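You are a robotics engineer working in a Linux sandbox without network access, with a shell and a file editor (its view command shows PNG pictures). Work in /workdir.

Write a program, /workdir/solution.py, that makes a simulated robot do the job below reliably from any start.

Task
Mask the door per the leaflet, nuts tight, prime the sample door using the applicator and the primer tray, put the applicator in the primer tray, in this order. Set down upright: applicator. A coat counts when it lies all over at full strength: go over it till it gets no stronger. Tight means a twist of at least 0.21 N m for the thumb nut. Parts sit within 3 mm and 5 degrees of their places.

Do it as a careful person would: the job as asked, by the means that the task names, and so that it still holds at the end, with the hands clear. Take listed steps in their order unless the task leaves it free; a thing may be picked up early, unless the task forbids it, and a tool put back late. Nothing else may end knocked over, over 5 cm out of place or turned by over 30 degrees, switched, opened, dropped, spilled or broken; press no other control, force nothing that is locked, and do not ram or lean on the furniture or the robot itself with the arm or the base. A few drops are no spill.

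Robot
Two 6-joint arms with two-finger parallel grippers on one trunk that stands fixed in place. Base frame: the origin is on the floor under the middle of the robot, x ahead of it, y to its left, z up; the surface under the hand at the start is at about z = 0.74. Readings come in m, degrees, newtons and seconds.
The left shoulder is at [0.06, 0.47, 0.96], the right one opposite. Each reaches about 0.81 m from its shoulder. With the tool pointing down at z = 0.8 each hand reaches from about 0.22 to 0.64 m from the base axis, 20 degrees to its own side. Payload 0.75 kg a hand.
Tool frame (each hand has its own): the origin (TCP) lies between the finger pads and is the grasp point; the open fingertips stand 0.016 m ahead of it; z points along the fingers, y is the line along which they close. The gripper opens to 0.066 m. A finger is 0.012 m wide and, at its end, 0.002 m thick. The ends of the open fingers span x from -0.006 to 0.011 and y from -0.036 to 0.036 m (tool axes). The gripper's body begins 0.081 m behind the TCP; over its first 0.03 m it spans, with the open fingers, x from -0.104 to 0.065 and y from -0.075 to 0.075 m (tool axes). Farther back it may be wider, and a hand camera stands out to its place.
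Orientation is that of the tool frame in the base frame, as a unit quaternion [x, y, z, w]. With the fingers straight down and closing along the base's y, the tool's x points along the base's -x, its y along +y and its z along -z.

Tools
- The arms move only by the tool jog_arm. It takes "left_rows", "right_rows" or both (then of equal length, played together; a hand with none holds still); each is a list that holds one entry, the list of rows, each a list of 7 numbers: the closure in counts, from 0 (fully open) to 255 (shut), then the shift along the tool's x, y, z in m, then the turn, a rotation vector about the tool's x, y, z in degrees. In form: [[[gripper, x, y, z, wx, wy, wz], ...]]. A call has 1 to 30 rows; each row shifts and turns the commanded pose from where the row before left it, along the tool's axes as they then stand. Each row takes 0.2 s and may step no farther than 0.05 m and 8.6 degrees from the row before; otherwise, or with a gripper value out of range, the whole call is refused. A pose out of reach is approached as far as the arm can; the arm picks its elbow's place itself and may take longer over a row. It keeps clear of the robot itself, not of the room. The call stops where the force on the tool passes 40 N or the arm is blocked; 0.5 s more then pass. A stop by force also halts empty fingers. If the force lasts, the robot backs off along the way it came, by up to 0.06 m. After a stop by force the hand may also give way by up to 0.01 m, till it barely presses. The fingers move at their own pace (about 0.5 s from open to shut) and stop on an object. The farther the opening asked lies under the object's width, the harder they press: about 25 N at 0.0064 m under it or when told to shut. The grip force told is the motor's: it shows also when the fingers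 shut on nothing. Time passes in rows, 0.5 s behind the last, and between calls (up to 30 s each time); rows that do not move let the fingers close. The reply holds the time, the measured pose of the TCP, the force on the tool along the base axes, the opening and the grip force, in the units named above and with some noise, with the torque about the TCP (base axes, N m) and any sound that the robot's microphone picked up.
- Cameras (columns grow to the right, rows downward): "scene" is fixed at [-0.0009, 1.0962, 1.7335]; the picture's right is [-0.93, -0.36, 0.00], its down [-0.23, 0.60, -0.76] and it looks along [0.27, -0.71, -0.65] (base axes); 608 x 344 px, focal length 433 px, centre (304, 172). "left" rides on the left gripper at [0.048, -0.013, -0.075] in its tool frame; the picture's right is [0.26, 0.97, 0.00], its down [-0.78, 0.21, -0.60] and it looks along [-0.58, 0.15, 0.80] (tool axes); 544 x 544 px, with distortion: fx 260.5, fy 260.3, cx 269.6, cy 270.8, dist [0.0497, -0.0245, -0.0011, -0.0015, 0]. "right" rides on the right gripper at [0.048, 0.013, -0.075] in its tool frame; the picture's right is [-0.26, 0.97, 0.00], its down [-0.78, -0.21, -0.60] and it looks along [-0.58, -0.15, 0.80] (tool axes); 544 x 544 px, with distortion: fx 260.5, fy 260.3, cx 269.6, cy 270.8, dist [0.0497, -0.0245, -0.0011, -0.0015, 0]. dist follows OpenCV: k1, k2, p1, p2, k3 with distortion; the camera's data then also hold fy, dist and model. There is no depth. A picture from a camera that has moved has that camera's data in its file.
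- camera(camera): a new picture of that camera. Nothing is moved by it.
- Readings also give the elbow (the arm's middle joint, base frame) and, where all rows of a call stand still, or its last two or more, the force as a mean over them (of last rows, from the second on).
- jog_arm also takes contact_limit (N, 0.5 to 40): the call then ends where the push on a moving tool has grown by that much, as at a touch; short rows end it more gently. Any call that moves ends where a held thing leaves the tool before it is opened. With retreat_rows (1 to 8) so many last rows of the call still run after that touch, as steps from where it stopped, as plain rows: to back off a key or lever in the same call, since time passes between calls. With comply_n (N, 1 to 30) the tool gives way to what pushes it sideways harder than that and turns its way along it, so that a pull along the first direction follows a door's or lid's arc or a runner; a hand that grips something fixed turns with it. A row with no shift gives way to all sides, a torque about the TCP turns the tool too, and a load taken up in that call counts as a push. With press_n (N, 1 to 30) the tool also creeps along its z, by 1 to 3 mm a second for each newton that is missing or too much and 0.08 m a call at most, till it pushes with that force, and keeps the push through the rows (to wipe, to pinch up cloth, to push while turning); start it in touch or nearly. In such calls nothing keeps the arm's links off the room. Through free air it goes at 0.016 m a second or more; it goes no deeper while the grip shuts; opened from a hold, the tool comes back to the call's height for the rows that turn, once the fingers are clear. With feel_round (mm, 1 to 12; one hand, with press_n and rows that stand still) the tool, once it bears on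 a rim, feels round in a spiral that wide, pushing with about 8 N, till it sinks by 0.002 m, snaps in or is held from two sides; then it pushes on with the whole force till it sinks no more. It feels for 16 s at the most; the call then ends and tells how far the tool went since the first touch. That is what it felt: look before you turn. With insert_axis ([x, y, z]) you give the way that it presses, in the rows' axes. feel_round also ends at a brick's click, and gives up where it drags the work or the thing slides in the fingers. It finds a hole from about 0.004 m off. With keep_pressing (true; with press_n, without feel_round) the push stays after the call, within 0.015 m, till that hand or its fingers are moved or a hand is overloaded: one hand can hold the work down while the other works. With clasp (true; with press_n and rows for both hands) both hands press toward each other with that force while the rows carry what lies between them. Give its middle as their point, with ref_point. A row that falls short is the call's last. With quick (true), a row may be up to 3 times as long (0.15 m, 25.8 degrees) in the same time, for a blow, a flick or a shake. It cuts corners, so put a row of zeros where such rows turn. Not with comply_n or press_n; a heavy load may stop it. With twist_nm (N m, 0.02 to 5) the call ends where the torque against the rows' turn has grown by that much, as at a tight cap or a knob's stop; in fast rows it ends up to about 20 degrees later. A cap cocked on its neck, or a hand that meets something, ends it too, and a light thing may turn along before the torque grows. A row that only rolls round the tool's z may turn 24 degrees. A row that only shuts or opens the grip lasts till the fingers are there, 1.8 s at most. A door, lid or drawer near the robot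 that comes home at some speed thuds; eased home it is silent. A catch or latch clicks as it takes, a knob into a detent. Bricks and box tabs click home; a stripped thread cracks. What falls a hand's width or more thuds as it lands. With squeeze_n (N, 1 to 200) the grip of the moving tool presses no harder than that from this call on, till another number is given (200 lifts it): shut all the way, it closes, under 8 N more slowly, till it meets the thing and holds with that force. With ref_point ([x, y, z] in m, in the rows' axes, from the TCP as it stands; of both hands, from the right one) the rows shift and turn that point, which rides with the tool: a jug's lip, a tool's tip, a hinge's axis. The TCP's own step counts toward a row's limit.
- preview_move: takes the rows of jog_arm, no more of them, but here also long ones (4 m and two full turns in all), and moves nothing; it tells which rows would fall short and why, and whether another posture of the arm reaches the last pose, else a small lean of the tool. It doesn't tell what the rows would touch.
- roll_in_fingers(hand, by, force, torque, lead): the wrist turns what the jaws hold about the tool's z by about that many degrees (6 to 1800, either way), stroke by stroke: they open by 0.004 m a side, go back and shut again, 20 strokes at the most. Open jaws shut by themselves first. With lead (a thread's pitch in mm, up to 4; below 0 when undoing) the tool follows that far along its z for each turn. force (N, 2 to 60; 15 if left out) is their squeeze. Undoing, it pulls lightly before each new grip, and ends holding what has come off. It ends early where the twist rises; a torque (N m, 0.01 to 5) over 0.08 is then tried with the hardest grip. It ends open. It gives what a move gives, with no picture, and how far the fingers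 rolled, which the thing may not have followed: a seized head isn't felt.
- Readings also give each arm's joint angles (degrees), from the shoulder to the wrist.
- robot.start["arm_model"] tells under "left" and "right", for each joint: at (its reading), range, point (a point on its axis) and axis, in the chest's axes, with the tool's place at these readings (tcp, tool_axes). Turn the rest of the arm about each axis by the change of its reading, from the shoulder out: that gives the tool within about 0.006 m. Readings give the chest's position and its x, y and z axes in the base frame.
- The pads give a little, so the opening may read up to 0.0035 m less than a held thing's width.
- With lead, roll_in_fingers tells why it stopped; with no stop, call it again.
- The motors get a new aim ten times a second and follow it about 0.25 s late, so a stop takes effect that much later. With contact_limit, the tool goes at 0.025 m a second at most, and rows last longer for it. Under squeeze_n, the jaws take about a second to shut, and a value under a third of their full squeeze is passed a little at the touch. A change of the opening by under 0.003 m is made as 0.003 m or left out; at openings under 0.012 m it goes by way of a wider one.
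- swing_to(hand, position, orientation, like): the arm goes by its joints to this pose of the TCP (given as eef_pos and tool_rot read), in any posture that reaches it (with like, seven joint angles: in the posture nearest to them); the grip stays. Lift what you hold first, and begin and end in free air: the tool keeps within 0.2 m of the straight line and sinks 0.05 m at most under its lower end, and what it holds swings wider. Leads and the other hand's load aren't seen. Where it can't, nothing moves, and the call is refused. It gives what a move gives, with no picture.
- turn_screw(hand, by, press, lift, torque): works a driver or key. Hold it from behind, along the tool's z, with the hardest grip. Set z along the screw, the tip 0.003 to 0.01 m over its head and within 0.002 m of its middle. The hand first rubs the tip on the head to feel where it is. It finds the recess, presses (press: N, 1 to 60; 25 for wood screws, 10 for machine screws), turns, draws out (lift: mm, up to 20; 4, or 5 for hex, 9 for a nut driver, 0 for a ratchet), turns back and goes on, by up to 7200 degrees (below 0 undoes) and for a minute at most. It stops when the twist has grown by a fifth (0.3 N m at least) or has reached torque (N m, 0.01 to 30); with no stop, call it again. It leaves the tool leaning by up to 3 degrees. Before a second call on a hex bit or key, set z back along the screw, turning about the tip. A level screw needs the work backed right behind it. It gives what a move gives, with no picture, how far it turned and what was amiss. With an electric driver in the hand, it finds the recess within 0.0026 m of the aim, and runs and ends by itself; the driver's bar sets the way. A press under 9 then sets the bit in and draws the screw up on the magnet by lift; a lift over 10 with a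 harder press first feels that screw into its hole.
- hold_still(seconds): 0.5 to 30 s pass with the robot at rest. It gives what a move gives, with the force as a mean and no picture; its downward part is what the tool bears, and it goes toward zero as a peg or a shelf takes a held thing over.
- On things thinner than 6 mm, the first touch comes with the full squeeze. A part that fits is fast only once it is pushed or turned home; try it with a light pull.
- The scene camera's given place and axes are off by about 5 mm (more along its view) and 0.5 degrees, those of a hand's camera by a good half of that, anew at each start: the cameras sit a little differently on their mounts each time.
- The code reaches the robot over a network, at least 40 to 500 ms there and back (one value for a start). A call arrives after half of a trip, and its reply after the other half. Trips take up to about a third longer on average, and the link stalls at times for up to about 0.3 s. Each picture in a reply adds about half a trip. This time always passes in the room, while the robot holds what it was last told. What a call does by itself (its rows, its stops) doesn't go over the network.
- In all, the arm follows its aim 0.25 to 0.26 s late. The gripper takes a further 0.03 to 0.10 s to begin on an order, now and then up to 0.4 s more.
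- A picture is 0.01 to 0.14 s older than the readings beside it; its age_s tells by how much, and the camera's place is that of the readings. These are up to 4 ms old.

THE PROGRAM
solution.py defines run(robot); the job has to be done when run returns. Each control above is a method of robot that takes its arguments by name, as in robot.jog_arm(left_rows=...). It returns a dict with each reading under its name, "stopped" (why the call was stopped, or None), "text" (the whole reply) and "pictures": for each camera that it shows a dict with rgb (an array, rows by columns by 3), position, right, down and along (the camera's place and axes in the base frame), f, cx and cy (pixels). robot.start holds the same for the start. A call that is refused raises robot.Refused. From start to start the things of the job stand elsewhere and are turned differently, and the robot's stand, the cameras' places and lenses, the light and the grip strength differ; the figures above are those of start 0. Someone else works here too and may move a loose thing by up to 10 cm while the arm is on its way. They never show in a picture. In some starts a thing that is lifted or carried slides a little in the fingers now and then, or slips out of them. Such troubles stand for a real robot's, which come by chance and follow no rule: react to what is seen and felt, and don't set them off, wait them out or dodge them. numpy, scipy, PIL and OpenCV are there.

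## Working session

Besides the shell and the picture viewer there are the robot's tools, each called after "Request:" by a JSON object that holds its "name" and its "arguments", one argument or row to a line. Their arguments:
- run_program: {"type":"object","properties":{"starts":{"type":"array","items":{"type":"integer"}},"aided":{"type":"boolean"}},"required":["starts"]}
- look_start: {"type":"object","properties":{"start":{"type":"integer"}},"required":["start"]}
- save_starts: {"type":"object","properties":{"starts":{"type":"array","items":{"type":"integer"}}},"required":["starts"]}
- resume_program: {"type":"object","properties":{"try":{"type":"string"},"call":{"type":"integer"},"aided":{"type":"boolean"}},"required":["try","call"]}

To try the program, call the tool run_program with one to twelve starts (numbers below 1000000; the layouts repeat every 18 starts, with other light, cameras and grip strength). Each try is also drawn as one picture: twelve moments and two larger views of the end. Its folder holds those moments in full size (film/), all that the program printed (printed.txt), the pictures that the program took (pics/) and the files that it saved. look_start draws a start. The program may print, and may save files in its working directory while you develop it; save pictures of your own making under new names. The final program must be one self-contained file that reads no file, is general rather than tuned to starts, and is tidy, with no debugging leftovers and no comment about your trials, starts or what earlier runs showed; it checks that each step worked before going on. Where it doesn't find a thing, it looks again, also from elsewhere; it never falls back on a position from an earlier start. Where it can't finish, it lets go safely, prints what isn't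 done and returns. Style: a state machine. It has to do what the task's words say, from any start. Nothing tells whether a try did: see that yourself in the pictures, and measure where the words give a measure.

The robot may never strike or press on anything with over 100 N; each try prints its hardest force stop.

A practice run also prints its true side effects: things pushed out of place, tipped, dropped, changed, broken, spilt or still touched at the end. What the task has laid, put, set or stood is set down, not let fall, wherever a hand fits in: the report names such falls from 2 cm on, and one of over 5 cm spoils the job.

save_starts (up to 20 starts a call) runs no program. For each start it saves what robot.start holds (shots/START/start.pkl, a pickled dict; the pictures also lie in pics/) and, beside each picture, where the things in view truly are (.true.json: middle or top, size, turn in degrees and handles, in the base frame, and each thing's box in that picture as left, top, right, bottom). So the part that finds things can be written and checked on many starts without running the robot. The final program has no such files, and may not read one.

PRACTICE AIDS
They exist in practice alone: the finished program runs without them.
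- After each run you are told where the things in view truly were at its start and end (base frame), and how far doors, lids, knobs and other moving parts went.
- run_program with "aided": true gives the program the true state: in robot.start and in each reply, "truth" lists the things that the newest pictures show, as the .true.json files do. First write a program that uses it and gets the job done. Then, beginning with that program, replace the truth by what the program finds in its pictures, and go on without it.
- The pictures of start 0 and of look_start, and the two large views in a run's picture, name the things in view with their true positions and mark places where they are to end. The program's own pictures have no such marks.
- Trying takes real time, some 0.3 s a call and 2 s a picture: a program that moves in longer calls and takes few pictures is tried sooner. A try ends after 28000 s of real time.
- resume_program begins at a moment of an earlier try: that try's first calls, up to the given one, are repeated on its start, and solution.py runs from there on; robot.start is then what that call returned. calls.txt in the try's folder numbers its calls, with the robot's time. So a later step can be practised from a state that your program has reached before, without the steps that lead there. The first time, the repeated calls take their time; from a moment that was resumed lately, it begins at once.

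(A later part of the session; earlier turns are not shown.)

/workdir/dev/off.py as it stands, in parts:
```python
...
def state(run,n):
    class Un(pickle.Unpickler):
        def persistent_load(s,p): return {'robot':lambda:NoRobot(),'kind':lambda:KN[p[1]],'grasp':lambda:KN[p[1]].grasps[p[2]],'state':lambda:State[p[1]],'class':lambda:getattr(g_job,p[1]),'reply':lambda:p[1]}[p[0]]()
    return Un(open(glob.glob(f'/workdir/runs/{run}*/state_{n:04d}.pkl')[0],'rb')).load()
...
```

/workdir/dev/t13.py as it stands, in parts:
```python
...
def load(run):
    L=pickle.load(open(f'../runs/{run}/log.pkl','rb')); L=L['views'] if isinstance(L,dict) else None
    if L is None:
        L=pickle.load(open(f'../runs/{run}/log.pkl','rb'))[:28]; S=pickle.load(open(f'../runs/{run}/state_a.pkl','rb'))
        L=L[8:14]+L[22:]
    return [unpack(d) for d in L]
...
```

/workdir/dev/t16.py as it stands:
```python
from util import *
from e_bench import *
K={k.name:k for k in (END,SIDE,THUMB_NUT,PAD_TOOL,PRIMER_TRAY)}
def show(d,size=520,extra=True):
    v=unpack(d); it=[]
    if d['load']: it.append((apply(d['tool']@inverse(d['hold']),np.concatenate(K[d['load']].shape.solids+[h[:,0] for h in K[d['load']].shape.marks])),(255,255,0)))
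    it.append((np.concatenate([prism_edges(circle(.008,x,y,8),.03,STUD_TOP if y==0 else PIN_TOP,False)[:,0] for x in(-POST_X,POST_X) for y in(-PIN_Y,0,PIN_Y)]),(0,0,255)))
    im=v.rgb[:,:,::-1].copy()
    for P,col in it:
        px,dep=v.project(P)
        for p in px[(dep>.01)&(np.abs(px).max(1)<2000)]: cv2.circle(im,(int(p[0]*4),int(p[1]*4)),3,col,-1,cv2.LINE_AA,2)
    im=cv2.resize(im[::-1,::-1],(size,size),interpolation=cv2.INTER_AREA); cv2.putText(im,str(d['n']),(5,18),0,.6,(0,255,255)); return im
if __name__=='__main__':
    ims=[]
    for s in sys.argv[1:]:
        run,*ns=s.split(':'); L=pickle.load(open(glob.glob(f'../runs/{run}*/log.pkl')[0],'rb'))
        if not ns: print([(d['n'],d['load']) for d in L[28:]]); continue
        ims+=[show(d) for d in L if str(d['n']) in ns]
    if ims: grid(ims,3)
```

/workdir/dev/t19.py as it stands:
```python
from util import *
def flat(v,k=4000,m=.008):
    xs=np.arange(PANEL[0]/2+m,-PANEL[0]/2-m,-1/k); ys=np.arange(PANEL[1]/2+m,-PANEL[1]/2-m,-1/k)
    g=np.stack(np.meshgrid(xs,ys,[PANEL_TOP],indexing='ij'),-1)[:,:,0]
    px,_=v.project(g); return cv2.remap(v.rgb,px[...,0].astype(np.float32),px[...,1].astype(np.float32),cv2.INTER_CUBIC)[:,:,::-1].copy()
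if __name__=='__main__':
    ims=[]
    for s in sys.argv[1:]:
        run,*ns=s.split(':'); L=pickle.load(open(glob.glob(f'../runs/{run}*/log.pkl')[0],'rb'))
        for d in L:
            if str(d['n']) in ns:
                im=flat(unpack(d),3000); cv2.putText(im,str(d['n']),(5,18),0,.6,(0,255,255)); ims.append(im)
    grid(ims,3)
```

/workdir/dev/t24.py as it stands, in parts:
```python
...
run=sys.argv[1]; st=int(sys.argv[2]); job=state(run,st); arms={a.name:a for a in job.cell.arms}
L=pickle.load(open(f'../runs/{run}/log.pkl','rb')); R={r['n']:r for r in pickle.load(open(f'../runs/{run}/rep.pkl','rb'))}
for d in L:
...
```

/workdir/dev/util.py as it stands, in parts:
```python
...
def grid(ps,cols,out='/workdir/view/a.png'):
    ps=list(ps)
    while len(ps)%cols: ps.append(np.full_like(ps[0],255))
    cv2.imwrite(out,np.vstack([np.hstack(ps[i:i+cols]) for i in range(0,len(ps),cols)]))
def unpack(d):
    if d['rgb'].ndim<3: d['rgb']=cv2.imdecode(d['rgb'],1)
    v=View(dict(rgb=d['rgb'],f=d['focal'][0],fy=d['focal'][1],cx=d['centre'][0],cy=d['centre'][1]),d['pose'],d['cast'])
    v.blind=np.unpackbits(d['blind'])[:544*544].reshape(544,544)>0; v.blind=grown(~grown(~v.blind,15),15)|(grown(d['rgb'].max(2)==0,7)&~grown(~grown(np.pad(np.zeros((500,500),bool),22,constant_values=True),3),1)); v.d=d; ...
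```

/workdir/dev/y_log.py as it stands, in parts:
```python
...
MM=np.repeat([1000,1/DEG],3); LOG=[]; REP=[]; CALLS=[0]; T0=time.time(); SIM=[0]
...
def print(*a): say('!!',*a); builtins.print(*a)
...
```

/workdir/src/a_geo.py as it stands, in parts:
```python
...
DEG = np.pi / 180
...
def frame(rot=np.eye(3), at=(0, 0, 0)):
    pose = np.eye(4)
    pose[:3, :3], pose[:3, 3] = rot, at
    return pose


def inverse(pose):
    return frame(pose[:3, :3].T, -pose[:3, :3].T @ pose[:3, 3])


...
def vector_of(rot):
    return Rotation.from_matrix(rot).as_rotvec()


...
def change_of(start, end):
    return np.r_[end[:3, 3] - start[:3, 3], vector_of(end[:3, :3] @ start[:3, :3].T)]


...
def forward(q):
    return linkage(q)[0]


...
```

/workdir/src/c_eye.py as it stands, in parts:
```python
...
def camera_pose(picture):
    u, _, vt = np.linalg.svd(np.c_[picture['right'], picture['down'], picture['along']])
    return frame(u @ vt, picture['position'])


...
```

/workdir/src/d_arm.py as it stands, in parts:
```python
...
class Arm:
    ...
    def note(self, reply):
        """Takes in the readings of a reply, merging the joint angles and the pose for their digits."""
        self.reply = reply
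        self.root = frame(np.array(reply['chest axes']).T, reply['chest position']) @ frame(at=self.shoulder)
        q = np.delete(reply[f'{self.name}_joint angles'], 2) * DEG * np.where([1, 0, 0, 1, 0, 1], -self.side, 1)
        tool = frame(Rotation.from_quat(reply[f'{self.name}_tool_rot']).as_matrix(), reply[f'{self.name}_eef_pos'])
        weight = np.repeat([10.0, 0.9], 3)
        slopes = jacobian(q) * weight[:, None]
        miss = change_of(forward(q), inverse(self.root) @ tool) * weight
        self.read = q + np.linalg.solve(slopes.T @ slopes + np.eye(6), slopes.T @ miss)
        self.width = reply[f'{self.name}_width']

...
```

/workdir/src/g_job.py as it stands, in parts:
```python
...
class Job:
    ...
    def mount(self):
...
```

```bash
cd /workdir/dev; ls ../runs/024_start1/pics | head; cat ../runs/024_start1/pics/$(ls ../runs/024_start1/pics | grep json | sed -n 40p); sed -n 205,216p ../runs/024_start1/calls.txt | cut -c1-200; cat > t25.py <<'E'
from off import *
run=sys.argv[1]; st=int(sys.argv[2]); job=state(run,st); arms={a.name:a for a in job.cell.arms}
L=pickle.load(open(f'../runs/{run}/log.pkl','rb')); R={r['n']:r for r in pickle.load(open(f'../runs/{run}/rep.pkl','rb'))}
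print({k:v for k,v in R[209].items() if k!='kw'})
for d in L:
    if d['n']-1 in R and d['n']>int(sys.argv[3]) and d['n']<int(sys.argv[4]):
        a=arms[d['arm']]; r=R[d['n']-1]; a.note(r); T=frame(Rotation.from_quat(r[a.name+'_tool_rot']).as_matrix(),r[a.name+'_eef_pos'])
        print(d['n'],d['arm'],'read-eef',change_of(T,a.root@forward(a.read))*MM,'view-read',change_of(a.tool,d['tool'])*MM,a.read/DEG)
E
python3 t25.py 024_start1 199 195 260
```

```text
000_left.json
000_left.png
000_right.json
000_right.png
000_scene.json
000_scene.png
005_left.json
005_left.png
008_left.json
008_left.png
{"position": [0.4056, 0.2717, 0.9408], "right": [-0.2912, 0.9564, -0.0236], "down": [0.795, 0.2557, 0.5502], "along": [0.5323, 0.1414, -0.8347], "f": 260.5, "cx": 269.6, "cy": 270.8, "fy": 260.3, "dist": [0.0497, -0.0245, -0.0011, -0.0015, 0], "model": "radial", "age_s": 0.133}205 455.2 s jog_arm
206 458.3 s jog_arm
207 458.5 s camera
208 465.4 s jog_arm
209 467.9 s jog_arm
210 468.1 s camera
211 474.9 s jog_arm
212 475.1 s camera
213 477.6 s jog_arm
214 477.7 s camera
215 480.0 s jog_arm
216 482.0 s jog_arm
{'stopped': None, 'time_s': 467.9, 'left_eef_pos': [0.3827, 0.1898, 0.8225], 'left_tool_rot': [0.718, -0.696, -0.019, 0.015], 'left_contact_force': [-2.7, 3.9, -1.3], 'left_mean force': [-1.67, 1.36, -1.34], 'left_ft_torque': [-0.23, -0.23, 0.03], 'left_width': 0.0132, 'left_grip_force': 33.2, 'left_joint angles': [40.2, 27.7, 0.0, 98.2, 1.9, 56.4, 131.0], 'left_elbow': [0.2069, 0.346, 1.198], 'right_eef_pos': [0.3001, -0.4827, 0.9941], 'right_tool_rot': [-0.176, 0.984, 0.027, -0.025], 'right_contact_force': [4.3, -0.5, -1.1], 'right_mean force': [4.83, 0.12, -1.39], 'right_ft_torque': [0.01, -0.08, 0.0], 'right_width': 0.0659, 'right_grip_force': 0.0, 'right_joint angles': [-4.8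, -18.5, 0.0, 122.0, 2.2, 80.2, -25.7], 'right_elbow': [0.021, -0.4671, 1.2631], "left joints allow a turn about the tool's z of": [300.0, -40.0], 'chest position': [0.0001, 0.0003, 0.9599], 'chest axes': [[1.0, 0.0, 0.0], [0.0, 1.0, 0.0], [0.0, 0.0, 1.0]], 'n': 209}
197 right read-eef [ 0.011  0.015 -0.014 -0.028  0.031 -0.03 ] view-read [-0.503 -0.327 -0.919 -0.091  0.081  0.043] [22.602 13.032 89.668  1.195 76.087 -2.825]
199 right read-eef [ 0.012  0.017 -0.01  -0.028  0.001 -0.003] view-read [ 0.049 -0.318 -0.497 -0.076  0.051  0.014] [ 38.993 -10.634 118.401   1.109  70.708  -3.703]
202 left read-eef [-0.016  0.034  0.014 -0.039  0.03  -0.055] view-read [-0.215  0.017  0.086 -0.037 -0.03  -0.073] [-12.728  26.802  96.956  -1.823  58.156 -12.945]
204 left read-eef [ 0.033  0.036 -0.023 -0.088  0.059 -0.031] view-read [ 0.063  0.323  0.155 -0.042 -0.012 -0.007] [-12.181  34.039  99.1    -2.696  48.597 -12.627]
207 left read-eef [-0.014  0.022 -0.009 -0.049 -0.055 -0.021] view-read [-0.282 -0.114  0.108 -0.007  0.042  0.008] [-12.128  30.412  98.9    -2.706  52.631 -12.72 ]
210 left read-eef [-0.011  0.035 -0.001 -0.035 -0.02   0.021] view-read [ 0.422 -1.761  0.073 -0.017 -0.005 -0.002] [ -40.265   27.705   98.163   -1.901   56.396 -130.984]
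212 left read-eef [ 0.029  0.017 -0.024 -0.092  0.007 -0.036] view-read [ 0.5   -1.986  0.029 -0.026 -0.038 -0.054] [ -40.149   27.993   98.536   -1.899   55.256 -131.032]
214 left read-eef [-0.001  0.022  0.021 -0.049  0.041 -0.03 ] view-read [ 0.592 -1.706  0.035  0.001 -0.015 -0.015] [ -40.014   27.541   98.197   -2.087   56.581 -130.826]
220 left read-eef [ 0.006  0.017  0.012 -0.035  0.04  -0.013] view-read [ 0.311 -1.781 -0.095 -0.032  0.035  0.008] [ -41.132   27.319   99.997    0.511   52.787 -133.211]
222 left read-eef [-0.016  0.045  0.003 -0.066 -0.034 -0.024] view-read [ 0.729 -1.631  0.197 -0.025 -0.02   0.015] [ -41.239   26.83    99.77     0.584   54.109 -133.019]
228 left read-eef [-0.028  0.056 -0.018 -0.115 -0.02  -0.071] view-read [ 0.203 -1.55  -0.065 -0.002  0.045 -0.014] [ -41.001   26.88   100.821    0.292   51.508 -133.056]
230 left read-eef [-0.025  0.03   0.026 -0.03  -0.002 -0.056] view-read [ 0.408 -1.9    0.027  0.005 -0.025 -0.053] [ -40.969   26.651  100.27    -0.019   53.173 -132.846]
234 left read-eef [ 0.003  0.007 -0.025 -0.049  0.005 -0.04 ] view-read [ 0.452 -1.813 -0.059 -0.008 -0.026 -0.025] [ -40.986   27.259  101.884    0.498   50.12  -133.532]
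236 left read-eef [-0.012  0.051 -0.003 -0.058 -0.017 -0.05 ] view-read [ 0.701 -1.756 -0.158 -0.035 -0.011 -0.022] [ -41.036   28.694  102.14     0.667   48.292 -133.94 ]
240 left read-eef [ 0.01   0.049 -0.008 -0.078  0.033 -0.065] view-read [ 0.53  -1.759 -0.005 -0.032 -0.014 -0.028] [ -41.354   21.187  100.158   -0.014   57.593 -133.551]
243 left read-eef [ 0.001  0.052  0.    -0.033 -0.004 -0.071] view-read [ 1.723  0.199 -0.408 -0.032 -0.011  0.032] [-65.215  46.789  69.746 -17.636  33.17   25.551]
245 left read-eef [-0.006  0.047  0.001  0.011 -0.058  0.011] view-read [ 1.52   0.294 -0.484 -0.009 -0.041  0.   ] [-65.952  57.565  59.735 -17.949  31.682  24.981]
248 left read-eef [-0.012  0.021  0.009 -0.005 -0.028 -0.013] view-read [ 1.354  0.235 -0.457 -0.037 -0.076 -0.068] [-65.974  54.424  59.892 -16.521  34.692  22.779]
251 left read-eef [ 0.035  0.    -0.014 -0.014  0.071 -0.048] view-read [ 0.556  0.041 -0.429 -0.009 -0.012  0.014] [-39.218  43.241  77.089  39.403  50.525 -85.039]
255 left read-eef [-0.038  0.029 -0.003 -0.024 -0.055 -0.011] view-read [ 0.277  0.17  -0.452 -0.027  0.004  0.017] [-39.512  44.597  76.855  40.901  50.388 -86.087]
257 left read-eef [ 0.008  0.002 -0.003 -0.002  0.078 -0.037] view-read [ 0.428 -0.008 -0.459  0.003  0.002  0.01 ] [-39.588  44.645  76.856  41.216  50.398 -86.839]
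```

```bash
cd /workdir/dev; cat > t26.py <<'E'
from off import *
import os
for run in sys.argv[1:]:
    R={r['n']:r for r in pickle.load(open(f'../runs/{run}/rep.pkl','rb'))}
    for name in('left','right'):
        rows=[]
        for f in sorted(glob.glob(f'../runs/{run}/pics/*_{name}.json')):
            n=int(os.path.basename(f)[:3]); 
            if n-1 in R and n>64:
                r=R[n-1]; T=frame(Rotation.from_quat(r[name+'_tool_rot']).as_matrix(),r[name+'_eef_pos']); C=camera_pose(json.load(open(f)))
                rows.append((n,T,C))
        if not rows: continue
        M=np.array([(inverse(T)@C)[:3,3] for n,T,C in rows])*1000
        print(run,name,len(rows),'mount mean',M.mean(0),'sd',M.std(0))
        A=np.concatenate([np.c_[T[:3,:3],np.eye(3)] for n,T,C in rows]); b=np.concatenate([(C-T)[:3,3] for n,T,C in rows])*1000
        x=np.linalg.lstsq(A,b,rcond=None)[0]; print('   tool',x[:3],'base',x[3:],'resid',(A@x-b).reshape(-1,3).std(0))
E
ls ../runs/024_start1/pics | tr '\n' ' ' | cut -c1-1500; python3 t26.py 024_start1 024_start0 024_start8 024_start15
```

```text
000_left.json 000_left.png 000_right.json 000_right.png 000_scene.json 000_scene.png 005_left.json 005_left.png 008_left.json 008_left.png 010_left.json 010_left.png 013_left.json 013_left.png 015_left.json 015_left.png 018_left.json 018_left.png 020_left.json 020_left.png 023_left.json 023_left.png 025_left.json 025_left.png 028_left.json 028_left.png 031_left.json 031_left.png 033_left.json 033_left.png 035_left.json 035_left.png 038_left.json 038_left.png 040_left.json 040_left.png 044_right.json 044_right.png 046_right.json 046_right.png 049_right.json 049_right.png 052_right.json 052_right.png 054_right.json 054_right.png 057_right.json 057_right.png 059_right.json 059_right.png 062_right.json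 062_right.png 066_right.json 066_right.png 069_right.json 069_right.png 072_right.json 072_right.png 074_right.json 074_right.png 076_right.json 076_right.png 079_right.json 079_right.png 081_right.json 081_right.png 085_left.json 085_left.png 088_left.json 088_left.png 091_left.json 091_left.png 095_left.json 095_left.png 098_left.json 098_left.png 100_left.json 100_left.png 105_left.json 105_left.png 109_left.json 109_left.png 111_left.json 111_left.png 116_left.json 116_left.png 122_left.json 122_left.png 128_left.json 128_left.png 131_left.json 131_left.png 135_left.json 135_left.png 139_left.json 139_left.png 141_left.json 141_left.png 144_left.json 144_left.png 149_left.json 149_left.png 156_left.json 156_left.png 158_left.json 158_left.png 162_left.json 162_left.png 165_left
024_start1 left 69 mount mean [ -54.763 -106.094  -67.464] sd [139.406 171.687 126.369]
   tool [ -74.754  -97.183 -329.883] base [ -13.192  -32.812 -273.613] resid [112.665 189.291  97.895]
024_start1 right 18 mount mean [-157.676  297.503   88.799] sd [ 88.399 152.823  82.344]
   tool [ -8326.548 -27026.683   3192.31 ] base [-16907.366  22633.091   4986.044] resid [ 84.316 144.035  83.769]
024_start0 left 19 mount mean [-195.222 -193.219   72.74 ] sd [183.889 207.182  91.508]
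   tool [ -81.497   94.36  -139.014] base [  21.644 -353.928 -211.347] resid [ 46.839 188.07  132.75 ]
024_start0 right 90 mount mean [ -9.207  40.334 -56.878] sd [141.507 155.706 101.511]
   tool [ -31.221   36.083 -234.126] base [  55.582   46.363 -182.729] resid [123.295 159.222  85.5  ]
024_start8 left 64 mount mean [ -63.886 -103.896    0.889] sd [151.068 128.896  80.778]
   tool [-114.989 -109.275 -240.264] base [  56.539  -14.1   -259.957] resid [ 72.849 159.665  70.594]
024_start8 right 31 mount mean [-166.007  250.505   81.364] sd [141.637 184.921  85.906]
   tool [  32.451  233.847 -430.234] base [ 219.983  105.492 -506.457] resid [ 94.623 176.807  82.454]
024_start15 left 58 mount mean [ -72.379 -180.005   10.998] sd [113.074 170.464  95.45 ]
   tool [ -51.266 -126.8   -723.731] base [   9.574  -80.07  -735.851] resid [ 97.583 166.802  93.447]
024_start15 right 35 mount mean [-98.426 233.105  34.875] sd [173.564 171.107 146.423]
   tool [ -95.48   253.471 -303.715] base [ 110.572   52.532 -350.451] resid [106.268 194.831  94.096]
```

```bash
cd /workdir/dev; cat > t26.py <<'E'
from off import *
import os
for run in sys.argv[1:]:
    R={r['n']:r for r in pickle.load(open(f'../runs/{run}/rep.pkl','rb'))}; L=pickle.load(open(f'../runs/{run}/log.pkl','rb'))
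    F=sorted([f for f in glob.glob(f'../runs/{run}/pics/*.json') if not os.path.basename(f).startswith('000')],key=lambda f:int(os.path.basename(f).split('_')[0])); print(len(F),len(L))
    for name in('left','right'):
        rows=[]
        for f,d in zip(F,L):
            n=d['n']
            if n-1 in R and n>64 and d['arm']==name and name+'_mean force' in R[n-1]:
                r=R[n-1]; T=frame(Rotation.from_quat(r[name+'_tool_rot']).as_matrix(),r[name+'_eef_pos']); C=camera_pose(json.load(open(f)))
                rows.append((n,T,C))
        if not rows: continue
        M=np.array([(inverse(T)@C)[:3,3] for n,T,C in rows])*1000
        print(run,name,len(rows),'mount mean',M.mean(0),'sd',M.std(0))
        A=np.concatenate([np.c_[T[:3,:3],np.eye(3)] for n,T,C in rows]); b=np.concatenate([(C-T)[:3,3] for n,T,C in rows])*1000
        x=np.linalg.lstsq(A,b,rcond=None)[0]; print('   tool',x[:3],'base',x[3:],'resid',(A@x-b).reshape(-1,3).std(0))
E
python3 t26.py 024_start1 024_start0 024_start8 024_start15
```

```text
170 170
024_start1 left 114 mount mean [ 47.789 -13.153 -75.332] sd [0.797 0.754 0.34 ]
   tool [ 48.22  -12.758 -74.546] base [ 1.097 -0.379  0.919] resid [0.183 0.17  0.15 ]
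024_start1 right 12 mount mean [ 47.921  12.668 -74.514] sd [0.253 0.427 0.244]
   tool [ 48.293  12.685 -74.498] base [0.302 0.537 0.117] resid [0.113 0.146 0.131]
192 192
024_start0 left 21 mount mean [ 47.966 -13.356 -74.925] sd [1.096 0.497 0.22 ]
   tool [ 48.208 -12.847 -74.374] base [ 0.757 -0.643  1.029] resid [0.15  0.167 0.151]
024_start0 right 120 mount mean [ 47.989  12.643 -74.35 ] sd [0.362 0.469 0.235]
   tool [ 48.221  12.734 -74.642] base [ 0.57   0.386 -0.043] resid [0.159 0.159 0.167]
166 166
024_start8 left 94 mount mean [ 47.293 -13.581 -75.073] sd [0.684 0.613 0.443]
   tool [ 48.186 -12.748 -74.657] base [ 0.154 -1.314  0.926] resid [0.165 0.197 0.172]
024_start8 right 35 mount mean [ 47.946  12.375 -74.421] sd [0.441 0.492 0.251]
   tool [ 48.239  12.706 -74.547] base [ 0.788 -0.094  0.063] resid [0.183 0.139 0.156]
169 169
024_start15 left 64 mount mean [ 47.556 -12.193 -75.444] sd [0.588 0.521 0.212]
   tool [ 48.225 -12.761 -74.793] base [0.705 0.898 0.687] resid [0.172 0.136 0.185]
024_start15 right 54 mount mean [ 48.109  13.068 -74.489] sd [0.371 0.435 0.292]
   tool [ 48.184  12.764 -74.636] base [-0.401  0.532 -0.054] resid [0.178 0.158 0.168]
```

```bash
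cd /workdir/dev; cat > t27.py <<'E'
from off import *
import os
for run in sys.argv[1:]:
    R={r['n']:r for r in pickle.load(open(f'../runs/{run}/rep.pkl','rb'))}; L=pickle.load(open(f'../runs/{run}/log.pkl','rb'))
    st=sorted(glob.glob(f'../runs/{run}/state*'))[0]; job=state(run,int(st[-8:-4]))
    F=sorted([f for f in glob.glob(f'../runs/{run}/pics/*.json') if not os.path.basename(f).startswith('000')],key=lambda f:int(os.path.basename(f).split('_')[0]))
    print('chest',np.mean([r['chest position'] for r in R.values()],0)*1000,np.std([r['chest position'] for r in R.values()],0)*1000,np.mean([r['chest axes'] for r in R.values()],0).ravel()*1000)
    for a in job.cell.arms:
        name=a.name; root=frame(at=a.shoulder+(0,0,.96)); rows=[]
        def Q(r): return np.delete(r[f'{name}_joint angles'], 2) * DEG * np.where([1, 0, 0, 1, 0, 1], -a.side, 1)
        def T(r): return frame(Rotation.from_quat(r[name+'_tool_rot']).as_matrix(),r[name+'_eef_pos'])
        D=np.array([change_of(root@forward(Q(r)),T(r))*MM for r in R.values() if name+'_rows' in r['kw']]); print(run,name,a.shoulder,'eef-FK',D.mean(0),D.std(0))
        for f,d in zip(F,L):
            n=d['n']
            if n-1 in R and n>64 and d['arm']==name and name+'_mean force' in R[n-1]:
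                rows.append((root@forward(Q(R[n-1])),camera_pose(json.load(open(f)))))
        A=np.concatenate([np.c_[T[:3,:3],np.eye(3)] for T,C in rows]); b=np.concatenate([(C-T)[:3,3] for T,C in rows])*1000
        x=np.linalg.lstsq(A,b,rcond=None)[0]; print('   cam-FK tool',x[:3],'base',x[3:],'resid',(A@x-b).reshape(-1,3).std(0))
        print('   cam rot',np.mean([vector_of((inverse(T)@C)[:3,:3]) for T,C in rows],0)/DEG,'used',vector_of(a.mount[:3,:3])/DEG,a.mount[:3,3]*1000,'err',a.errors[11:14]*1000)
E
python3 t27.py 024_start1 024_start0 024_start8 024_start15; grep -n "camera" ../runs/024_start1/calls.txt | head -2; python3 -c "
import pickle; s=pickle.load(open('/workdir/shots/1/start.pkl','rb')); print(s['arm_model']['left']); print(s['text'])"
```

```text
chest [  0.09    0.303 959.9  ] [0.036 0.025 0.   ] [1000.       0.       0.012    0.    1000.      -0.004   -0.012    0.004 1000.   ]
024_start1 left [0.06 0.47 0.  ] eef-FK [ 0.078 -0.007  0.038 -0.001 -0.016  0.043] [0.265 0.251 0.299 0.068 0.067 0.063]
   cam-FK tool [ 48.203 -12.792 -74.466] base [ 1.119 -0.415  1.01 ] resid [0.235 0.227 0.315]
   cam rot [-31.167 -24.016  72.375] used [-31.166 -23.974  72.37 ] [ 47.034 -13.427 -75.422] err [-2.974 -1.652  3.919]
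024_start1 right [ 0.06 -0.47  0.  ] eef-FK [ 0.061  0.072  0.05   0.031  0.006 -0.049] [0.273 0.255 0.283 0.054 0.068 0.069]
   cam-FK tool [ 48.221  12.783 -74.659] base [ 0.518  0.587 -0.046] resid [0.267 0.144 0.263]
   cam rot [-25.695 -33.41  100.836] used [-25.713 -33.434 100.819] [ 47.996  13.173 -74.667] err [1.672 2.323 0.704]
chest [ -0.2     0.003 960.   ] [0.051 0.025 0.   ] [1000.       0.       0.       0.    1000.      -0.002   -0.       0.002 1000.   ]
024_start0 left [0.06 0.47 0.  ] eef-FK [ 0.065  0.     0.1   -0.008 -0.02   0.023] [0.244 0.265 0.293 0.066 0.062 0.069]
   cam-FK tool [ 48.309 -12.737 -74.333] base [ 0.878 -0.607  1.061] resid [0.227 0.208 0.333]
   cam rot [-31.137 -23.979  72.434] used [-31.033 -23.965  72.492] [ 47.26  -13.43  -75.323] err [1.82  0.486 2.184]
024_start0 right [ 0.06 -0.47  0.  ] eef-FK [ 0.061  0.011  0.049  0.022 -0.011 -0.037] [0.263 0.284 0.384 0.07  0.068 0.064]
   cam-FK tool [ 48.201  12.825 -74.604] base [ 0.587  0.369 -0.011] resid [0.229 0.241 0.342]
   cam rot [-25.647 -33.431 100.898] used [-25.585 -33.44  100.846] [ 47.608  13.355 -74.56 ] err [-0.998  1.033  7.62 ]
chest [  0.197  -0.095 960.   ] [0.041 0.027 0.   ] [1000.       0.       0.004    0.    1000.      -0.005   -0.004    0.005 1000.   ]
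024_start8 left [0.06 0.47 0.  ] eef-FK [ 0.048 -0.036  0.05  -0.034 -0.009  0.038] [0.27  0.295 0.351 0.066 0.066 0.064]
   cam-FK tool [ 48.267 -12.79  -74.595] base [ 0.207 -1.355  1.02 ] resid [0.238 0.265 0.319]
   cam rot [-31.199 -24.063  72.383] used [-31.154 -24.029  72.403] [ 48.3   -14.119 -75.744] err [-1.416  0.81   3.171]
024_start8 right [ 0.06 -0.47  0.  ] eef-FK [ 0.037  0.034  0.038  0.029 -0.017 -0.042] [0.268 0.273 0.352 0.059 0.069 0.065]
   cam-FK tool [ 48.119  12.733 -74.665] base [ 0.764 -0.039 -0.198] resid [0.214 0.21  0.293]
   cam rot [-25.696 -33.444 100.82 ] used [-25.681 -33.464 100.829] [ 47.555  12.708 -74.55 ] err [-5.168  1.868  0.848]
chest [ -0.104  -0.203 960.   ] [0.035 0.021 0.   ] [1000.       0.       0.003    0.    1000.       0.003   -0.003   -0.003 1000.   ]
024_start15 left [0.06 0.47 0.  ] eef-FK [ 0.106 -0.017  0.077 -0.008 -0.028  0.055] [0.245 0.266 0.319 0.066 0.062 0.06 ]
   cam-FK tool [ 48.188 -12.827 -74.7  ] base [0.774 0.899 0.819] resid [0.229 0.204 0.326]
   cam rot [-31.19  -23.967  72.336] used [-31.193 -23.973  72.369] [ 47.739 -11.882 -75.255] err [-3.583 -0.505  0.957]
024_start15 right [ 0.06 -0.47  0.  ] eef-FK [ 0.06   0.023  0.078  0.026 -0.003 -0.039] [0.262 0.247 0.345 0.064 0.068 0.061]
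   cam-FK tool [ 48.262  12.774 -74.622] base [-0.338  0.585  0.03 ] resid [0.208 0.262 0.302]
   cam rot [-25.739 -33.373 100.823] used [-25.65  -33.421 100.725] [ 48.303  13.376 -74.754] err [-3.792 -0.129  5.735]
4:4 11.3 s camera
6:6 15.4 s camera
{'at': [41.22, 10.25, 0.0, 85.17, 0.01, 85.36, 41.14], 'range': [[-175.0, 175.0], [-104.0, 70.0], [0.0, 0.0], [2.0, 178.0], [-175.0, 175.0], [-105.0, 126.0], [-175.0, 175.0]], 'point': [[0.06, 0.47, -0.048], [0.06, 0.47, 0.0], [0.06, 0.47, 0.0], [0.1442, 0.3962, 0.2846], [0.294, 0.265, 0.2657], [0.3689, 0.1994, 0.2563], [0.3678, 0.2003, 0.1515]], 'axis': [[0.0, 0.0, -1.0], [0.659, 0.7521, 0.0], [0.0, 0.0, 0.0], [0.659, 0.7521, 0.0], [-0.7488, 0.6561, 0.0944], [0.659, 0.7521, -0.0003], [0.0104, -0.0087, 0.9999]], 'slides': [False, False, False, False, False, False, False], 'tcp': [0.3669, 0.2011, 0.0566], 'tool_axes': [[-1.0, 0.0007, 0.0096], [0.0008, 1.0, 0.0087], [-0.0096, 0.0087, -0.9999]]}
time_s: 0.0
left_eef_pos: [0.3667, 0.2011, 1.0165]
left_tool_rot: [0.0, 1.0, 0.004, -0.004]
left_contact_force: [0.3, -0.6, 0.5]
left_ft_torque: [0.0, -0.02, -0.02]
left_width: 0.0659
left_grip_force: 0.0
left_joint angles: [41.2, 10.2, 0.0, 85.2, 0.0, 85.4, 41.1]
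left_elbow: [0.1441, 0.3961, 1.2449]
right_eef_pos: [0.3239, -0.1431, 1.0142]
right_tool_rot: [-0.001, 1.0, -0.004, -0.004]
right_contact_force: [-0.1, 0.5, 1.0]
right_ft_torque: [0.08, -0.05, 0.02]
right_width: 0.0659
right_grip_force: 0.0
right_joint angles: [51.1, 12.5, 0.0, 82.5, 0.1, 85.6, 50.9]
right_elbow: [0.1368, -0.3743, 1.24]
chest position: [0.0001, 0.0003, 0.9599]
chest axes: [[1.0, 0.0, 0.0], [0.0, 1.0, 0.0], [0.0, 0.0, 1.0]]
```

```bash
cd /workdir/dev; for r in 024_start1 024_start0 024_start8 024_start15; do grep -A4 "coat" ../runs/$r/out.txt | tr '\n' ' ' | sed 's/  */ /g'; echo; done; python3 t19.py 024_start1:475:484:487:499:502 024_start0:554:555:582 024_start8:507 ; python3 t16.py 024_start8 024_start15 | cut -c1-3000 | tr ')' '\n' | grep applicator | tr '\n' ' '
```

```text
 487 coat [[0.09 0.05 0.08 0.08 0.08] [0. 0. 0. 0. 0. ] [0. 0. 0. 0. 0. ] [0.01 0. 0. 0. 0.05]] -- 502 coat [[0.09 0.07 0.08 0.08 0.09] [0. 0. 0. 0. 0. ] [0. 0. 0. 0. 0.03] [0.04 0. 0.01 0.03 0.07]] 
 555 coat [[0.1 0.1 0.09 0.09 0.11] [0.07 0.07 0.06 0.06 0.08] [0.08 0.08 0.07 0.07 0.09] [0.09 0.1 0.09 0.09 0.1 ]] -- 582 coat [[0.1 0.1 0.09 0.1 0.1 ] [0.07 0.07 0.06 0.07 0.08] [0.08 0.08 0.07 0.07 0.09] [0.1 0.1 0.09 0.09 0.1 ]] 
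 472 coat [[0.03 0. 0. 0.03 0. ] [0. 0. 0. 0. 0. ] [0. 0. 0. 0. 0. ] [0. 0. 0. 0. 0. ]] -- 487 coat [[0.03 0. 0. 0.03 0. ] [0. 0. 0. 0. 0. ] [0. 0. 0. 0. 0. ] [0. 0. 0. 0. 0. ]] 
 447 coat [[0.09 0.08 0.08 0.08 0.09] [0.04 0. 0. 0. 0.04] [0.08 0.03 0. 0.02 0.07] [0.08 0.09 0.07 0.07 0.09]] -- 460 coat [[0.1 0.08 0.08 0.08 0.09] [0.07 0.03 0.01 0.02 0.07] [0.07 0.06 0.05 0.06 0.08] [0.08 0.09 0.08 0.08 0.09]] -- 483 coat [[0.1 0.08 0.07 0.06 0.1 ] [0.03 0. 0. 0. 0.02] [0.07 0.01 0. 0. 0.07] [0.08 0.08 0.08 0.07 0.09]] -- 498 coat [[0.08 0.09 0.08 0.08 0.1 ] [0.07 0.06 0.06 0.06 0.07] [0.07 0.06 0.05 0.06 0.08] [0.08 0.09 0.07 0.07 0.09]] 
, (431, 'applicator' , (434, 'applicator' , (435, 'applicator' , (437, 'applicator' , (441, 'applicator' , (444, 'applicator' , (457, 'applicator' , (460, 'applicator' , (467, 'applicator' , (468, 'applicator' , (470, 'applicator' , (472, 'applicator' , (475, 'applicator' , (482, 'applicator' , (483, 'applicator' , (485, 'applicator' , (487, 'applicator' , (490, 'applicator' , (502, 'applicator' , (505, 'applicator' , (506, 'applicator' , (508, 'applicator' , (423, 'applicator' , (427, 'applicator' , (428, 'applicator' , (430, 'applicator' , (434, 'applicator' , (437, 'applicator' , (444, 'applicator' , (445, 'applicator' , (447, 'applicator' , (450, 'applicator' , (457, 'applicator' , (458, 'applicator' , (460, 'applicator' , (463, 'applicator' , (464, 'applicator' , (466, 'applicator' , (470, 'applicator' , (473, 'applicator' , (480, 'applicator' , (481, 'applicator' , (483, 'applicator' , (486, 'applicator' , (493, 'applicator' , (494, 'applicator' , (496, 'applicator' , (498, 'applicator' , (501, 'applicator' , (502, 'applicator' , (504, 'applicator' 
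```

View /workdir/view/a.png

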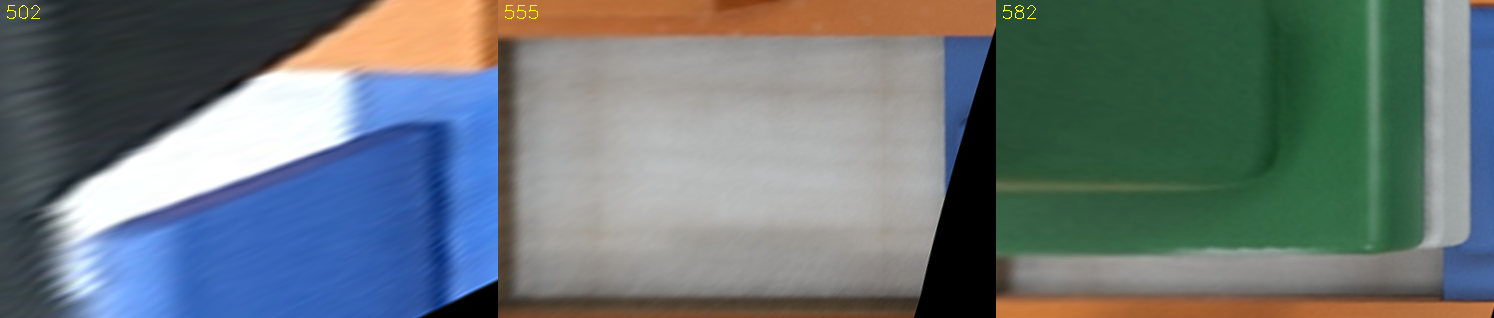

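```bash
cd /workdir/dev; python3 t16.py 024_start0 | tr ')' '\n' | tail -22 | tr '\n' ' '; python3 t19.py 024_start0:4:228:555:580:578 024_start15:445:447:458:496:498 024_start1:485:500
```

```text
, (534, 'applicator' , (535, 'applicator' , (537, 'applicator' , (541, 'applicator' , (545, 'applicator' , (552, 'applicator' , (553, 'applicator' , (555, 'applicator' , (559, 'applicator' , (560, 'applicator' , (562, 'applicator' , (566, 'applicator' , (570, 'applicator' , (577, 'applicator' , (578, 'applicator' , (580, 'applicator' , (582, 'applicator' , (586, 'applicator' , (587, 'applicator' , (589, 'applicator' , (593, None ] 
```

View /workdir/view/a.png

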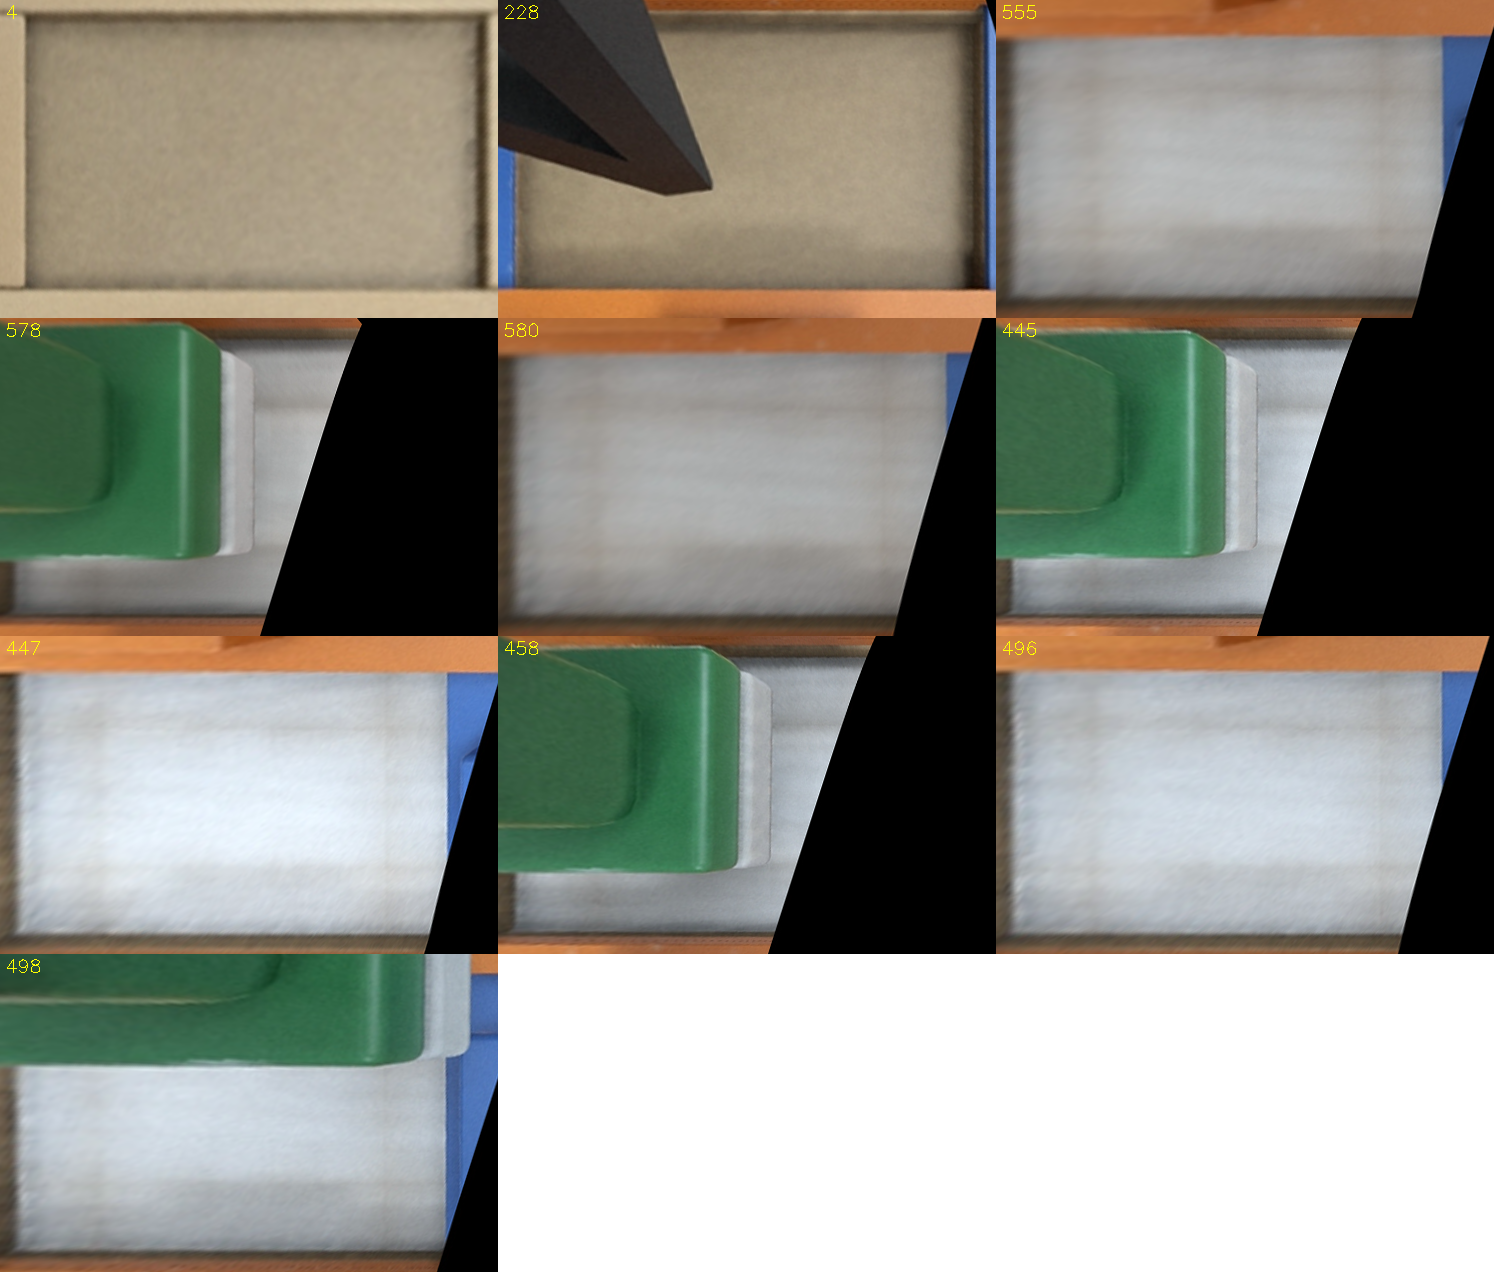

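```bash
cd /workdir/dev; cat x_coat.py; for r in ../runs/01[3-9]* ../runs/02[0-3]*; do echo $r $(grep -c . $r/out.txt 2>/dev/null) $(grep -c coat $r/out.txt 2>/dev/null) $(ls $r/pics | wc -l); done; cat > t28.py <<'E'
from t19 import *
ims=[]
for s in sys.argv[1:]:
    run,*ns=s.split(':'); L=pickle.load(open(glob.glob(f'../runs/{run}*/log.pkl')[0],'rb'))
    for d in L:
        if str(d['n']) in ns:
            im=flat(unpack(d),3000); f=cv2.GaussianBlur(im.astype(np.float32),(0,0),3)+1; w=np.log(f[...,2]/f[...,0])-d['cast'][0]+d['cast'][1]
            c=cv2.applyColorMap(np.clip((w+.05)/.35*255,0,255).astype(np.uint8),cv2.COLORMAP_TURBO)
            cv2.putText(im,str(d['n']),(5,18),0,.6,(0,255,255)); ims+=[np.vstack([im,c])]
grid(ims,3)
E
python3 t28.py 024_start0:228:555:580 024_start15:447:496 024_start8:470:485 024_start1:485:487
```

```text
from x_log import *
def cells(v):
    out=[]
    for x in (.034,.011,-.011,-.034):
        row=[]
        for y in (.06,.03,0,-.03,-.06):
            g=np.stack(np.meshgrid(x+np.linspace(-.005,.005,9),y+np.linspace(-.005,.005,9),[PANEL_TOP],indexing='ij'),-1)[:,:,0]
            px,_=v.project(g); rgb=sample(v.rgb.astype(np.float32),px).reshape(-1,3).mean(0); bl=sample(v.blind.astype(np.float32),px,1).mean()
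            row.append('   --     ' if bl>0 else '%3d %6.3f'%(rgb[1],np.log(rgb[0]/rgb[2])))
        out.append(' | '.join(row))
    return '\n'.join(out)
../runs/013_start15 3 0 4
../runs/014_start15 20 0 34
../runs/015_start15 222 0 42
../runs/016_start15 45 0 56
../runs/017_start15 28 0 30
../runs/018_start15 26 0 32
../runs/019_start15 35 0 14
../runs/020_start15 53 0 48
../runs/021_start15 50 0 30
../runs/022_start15 108 0 182
../runs/023_start0 168 0 300
../runs/023_start15 141 0 252
```

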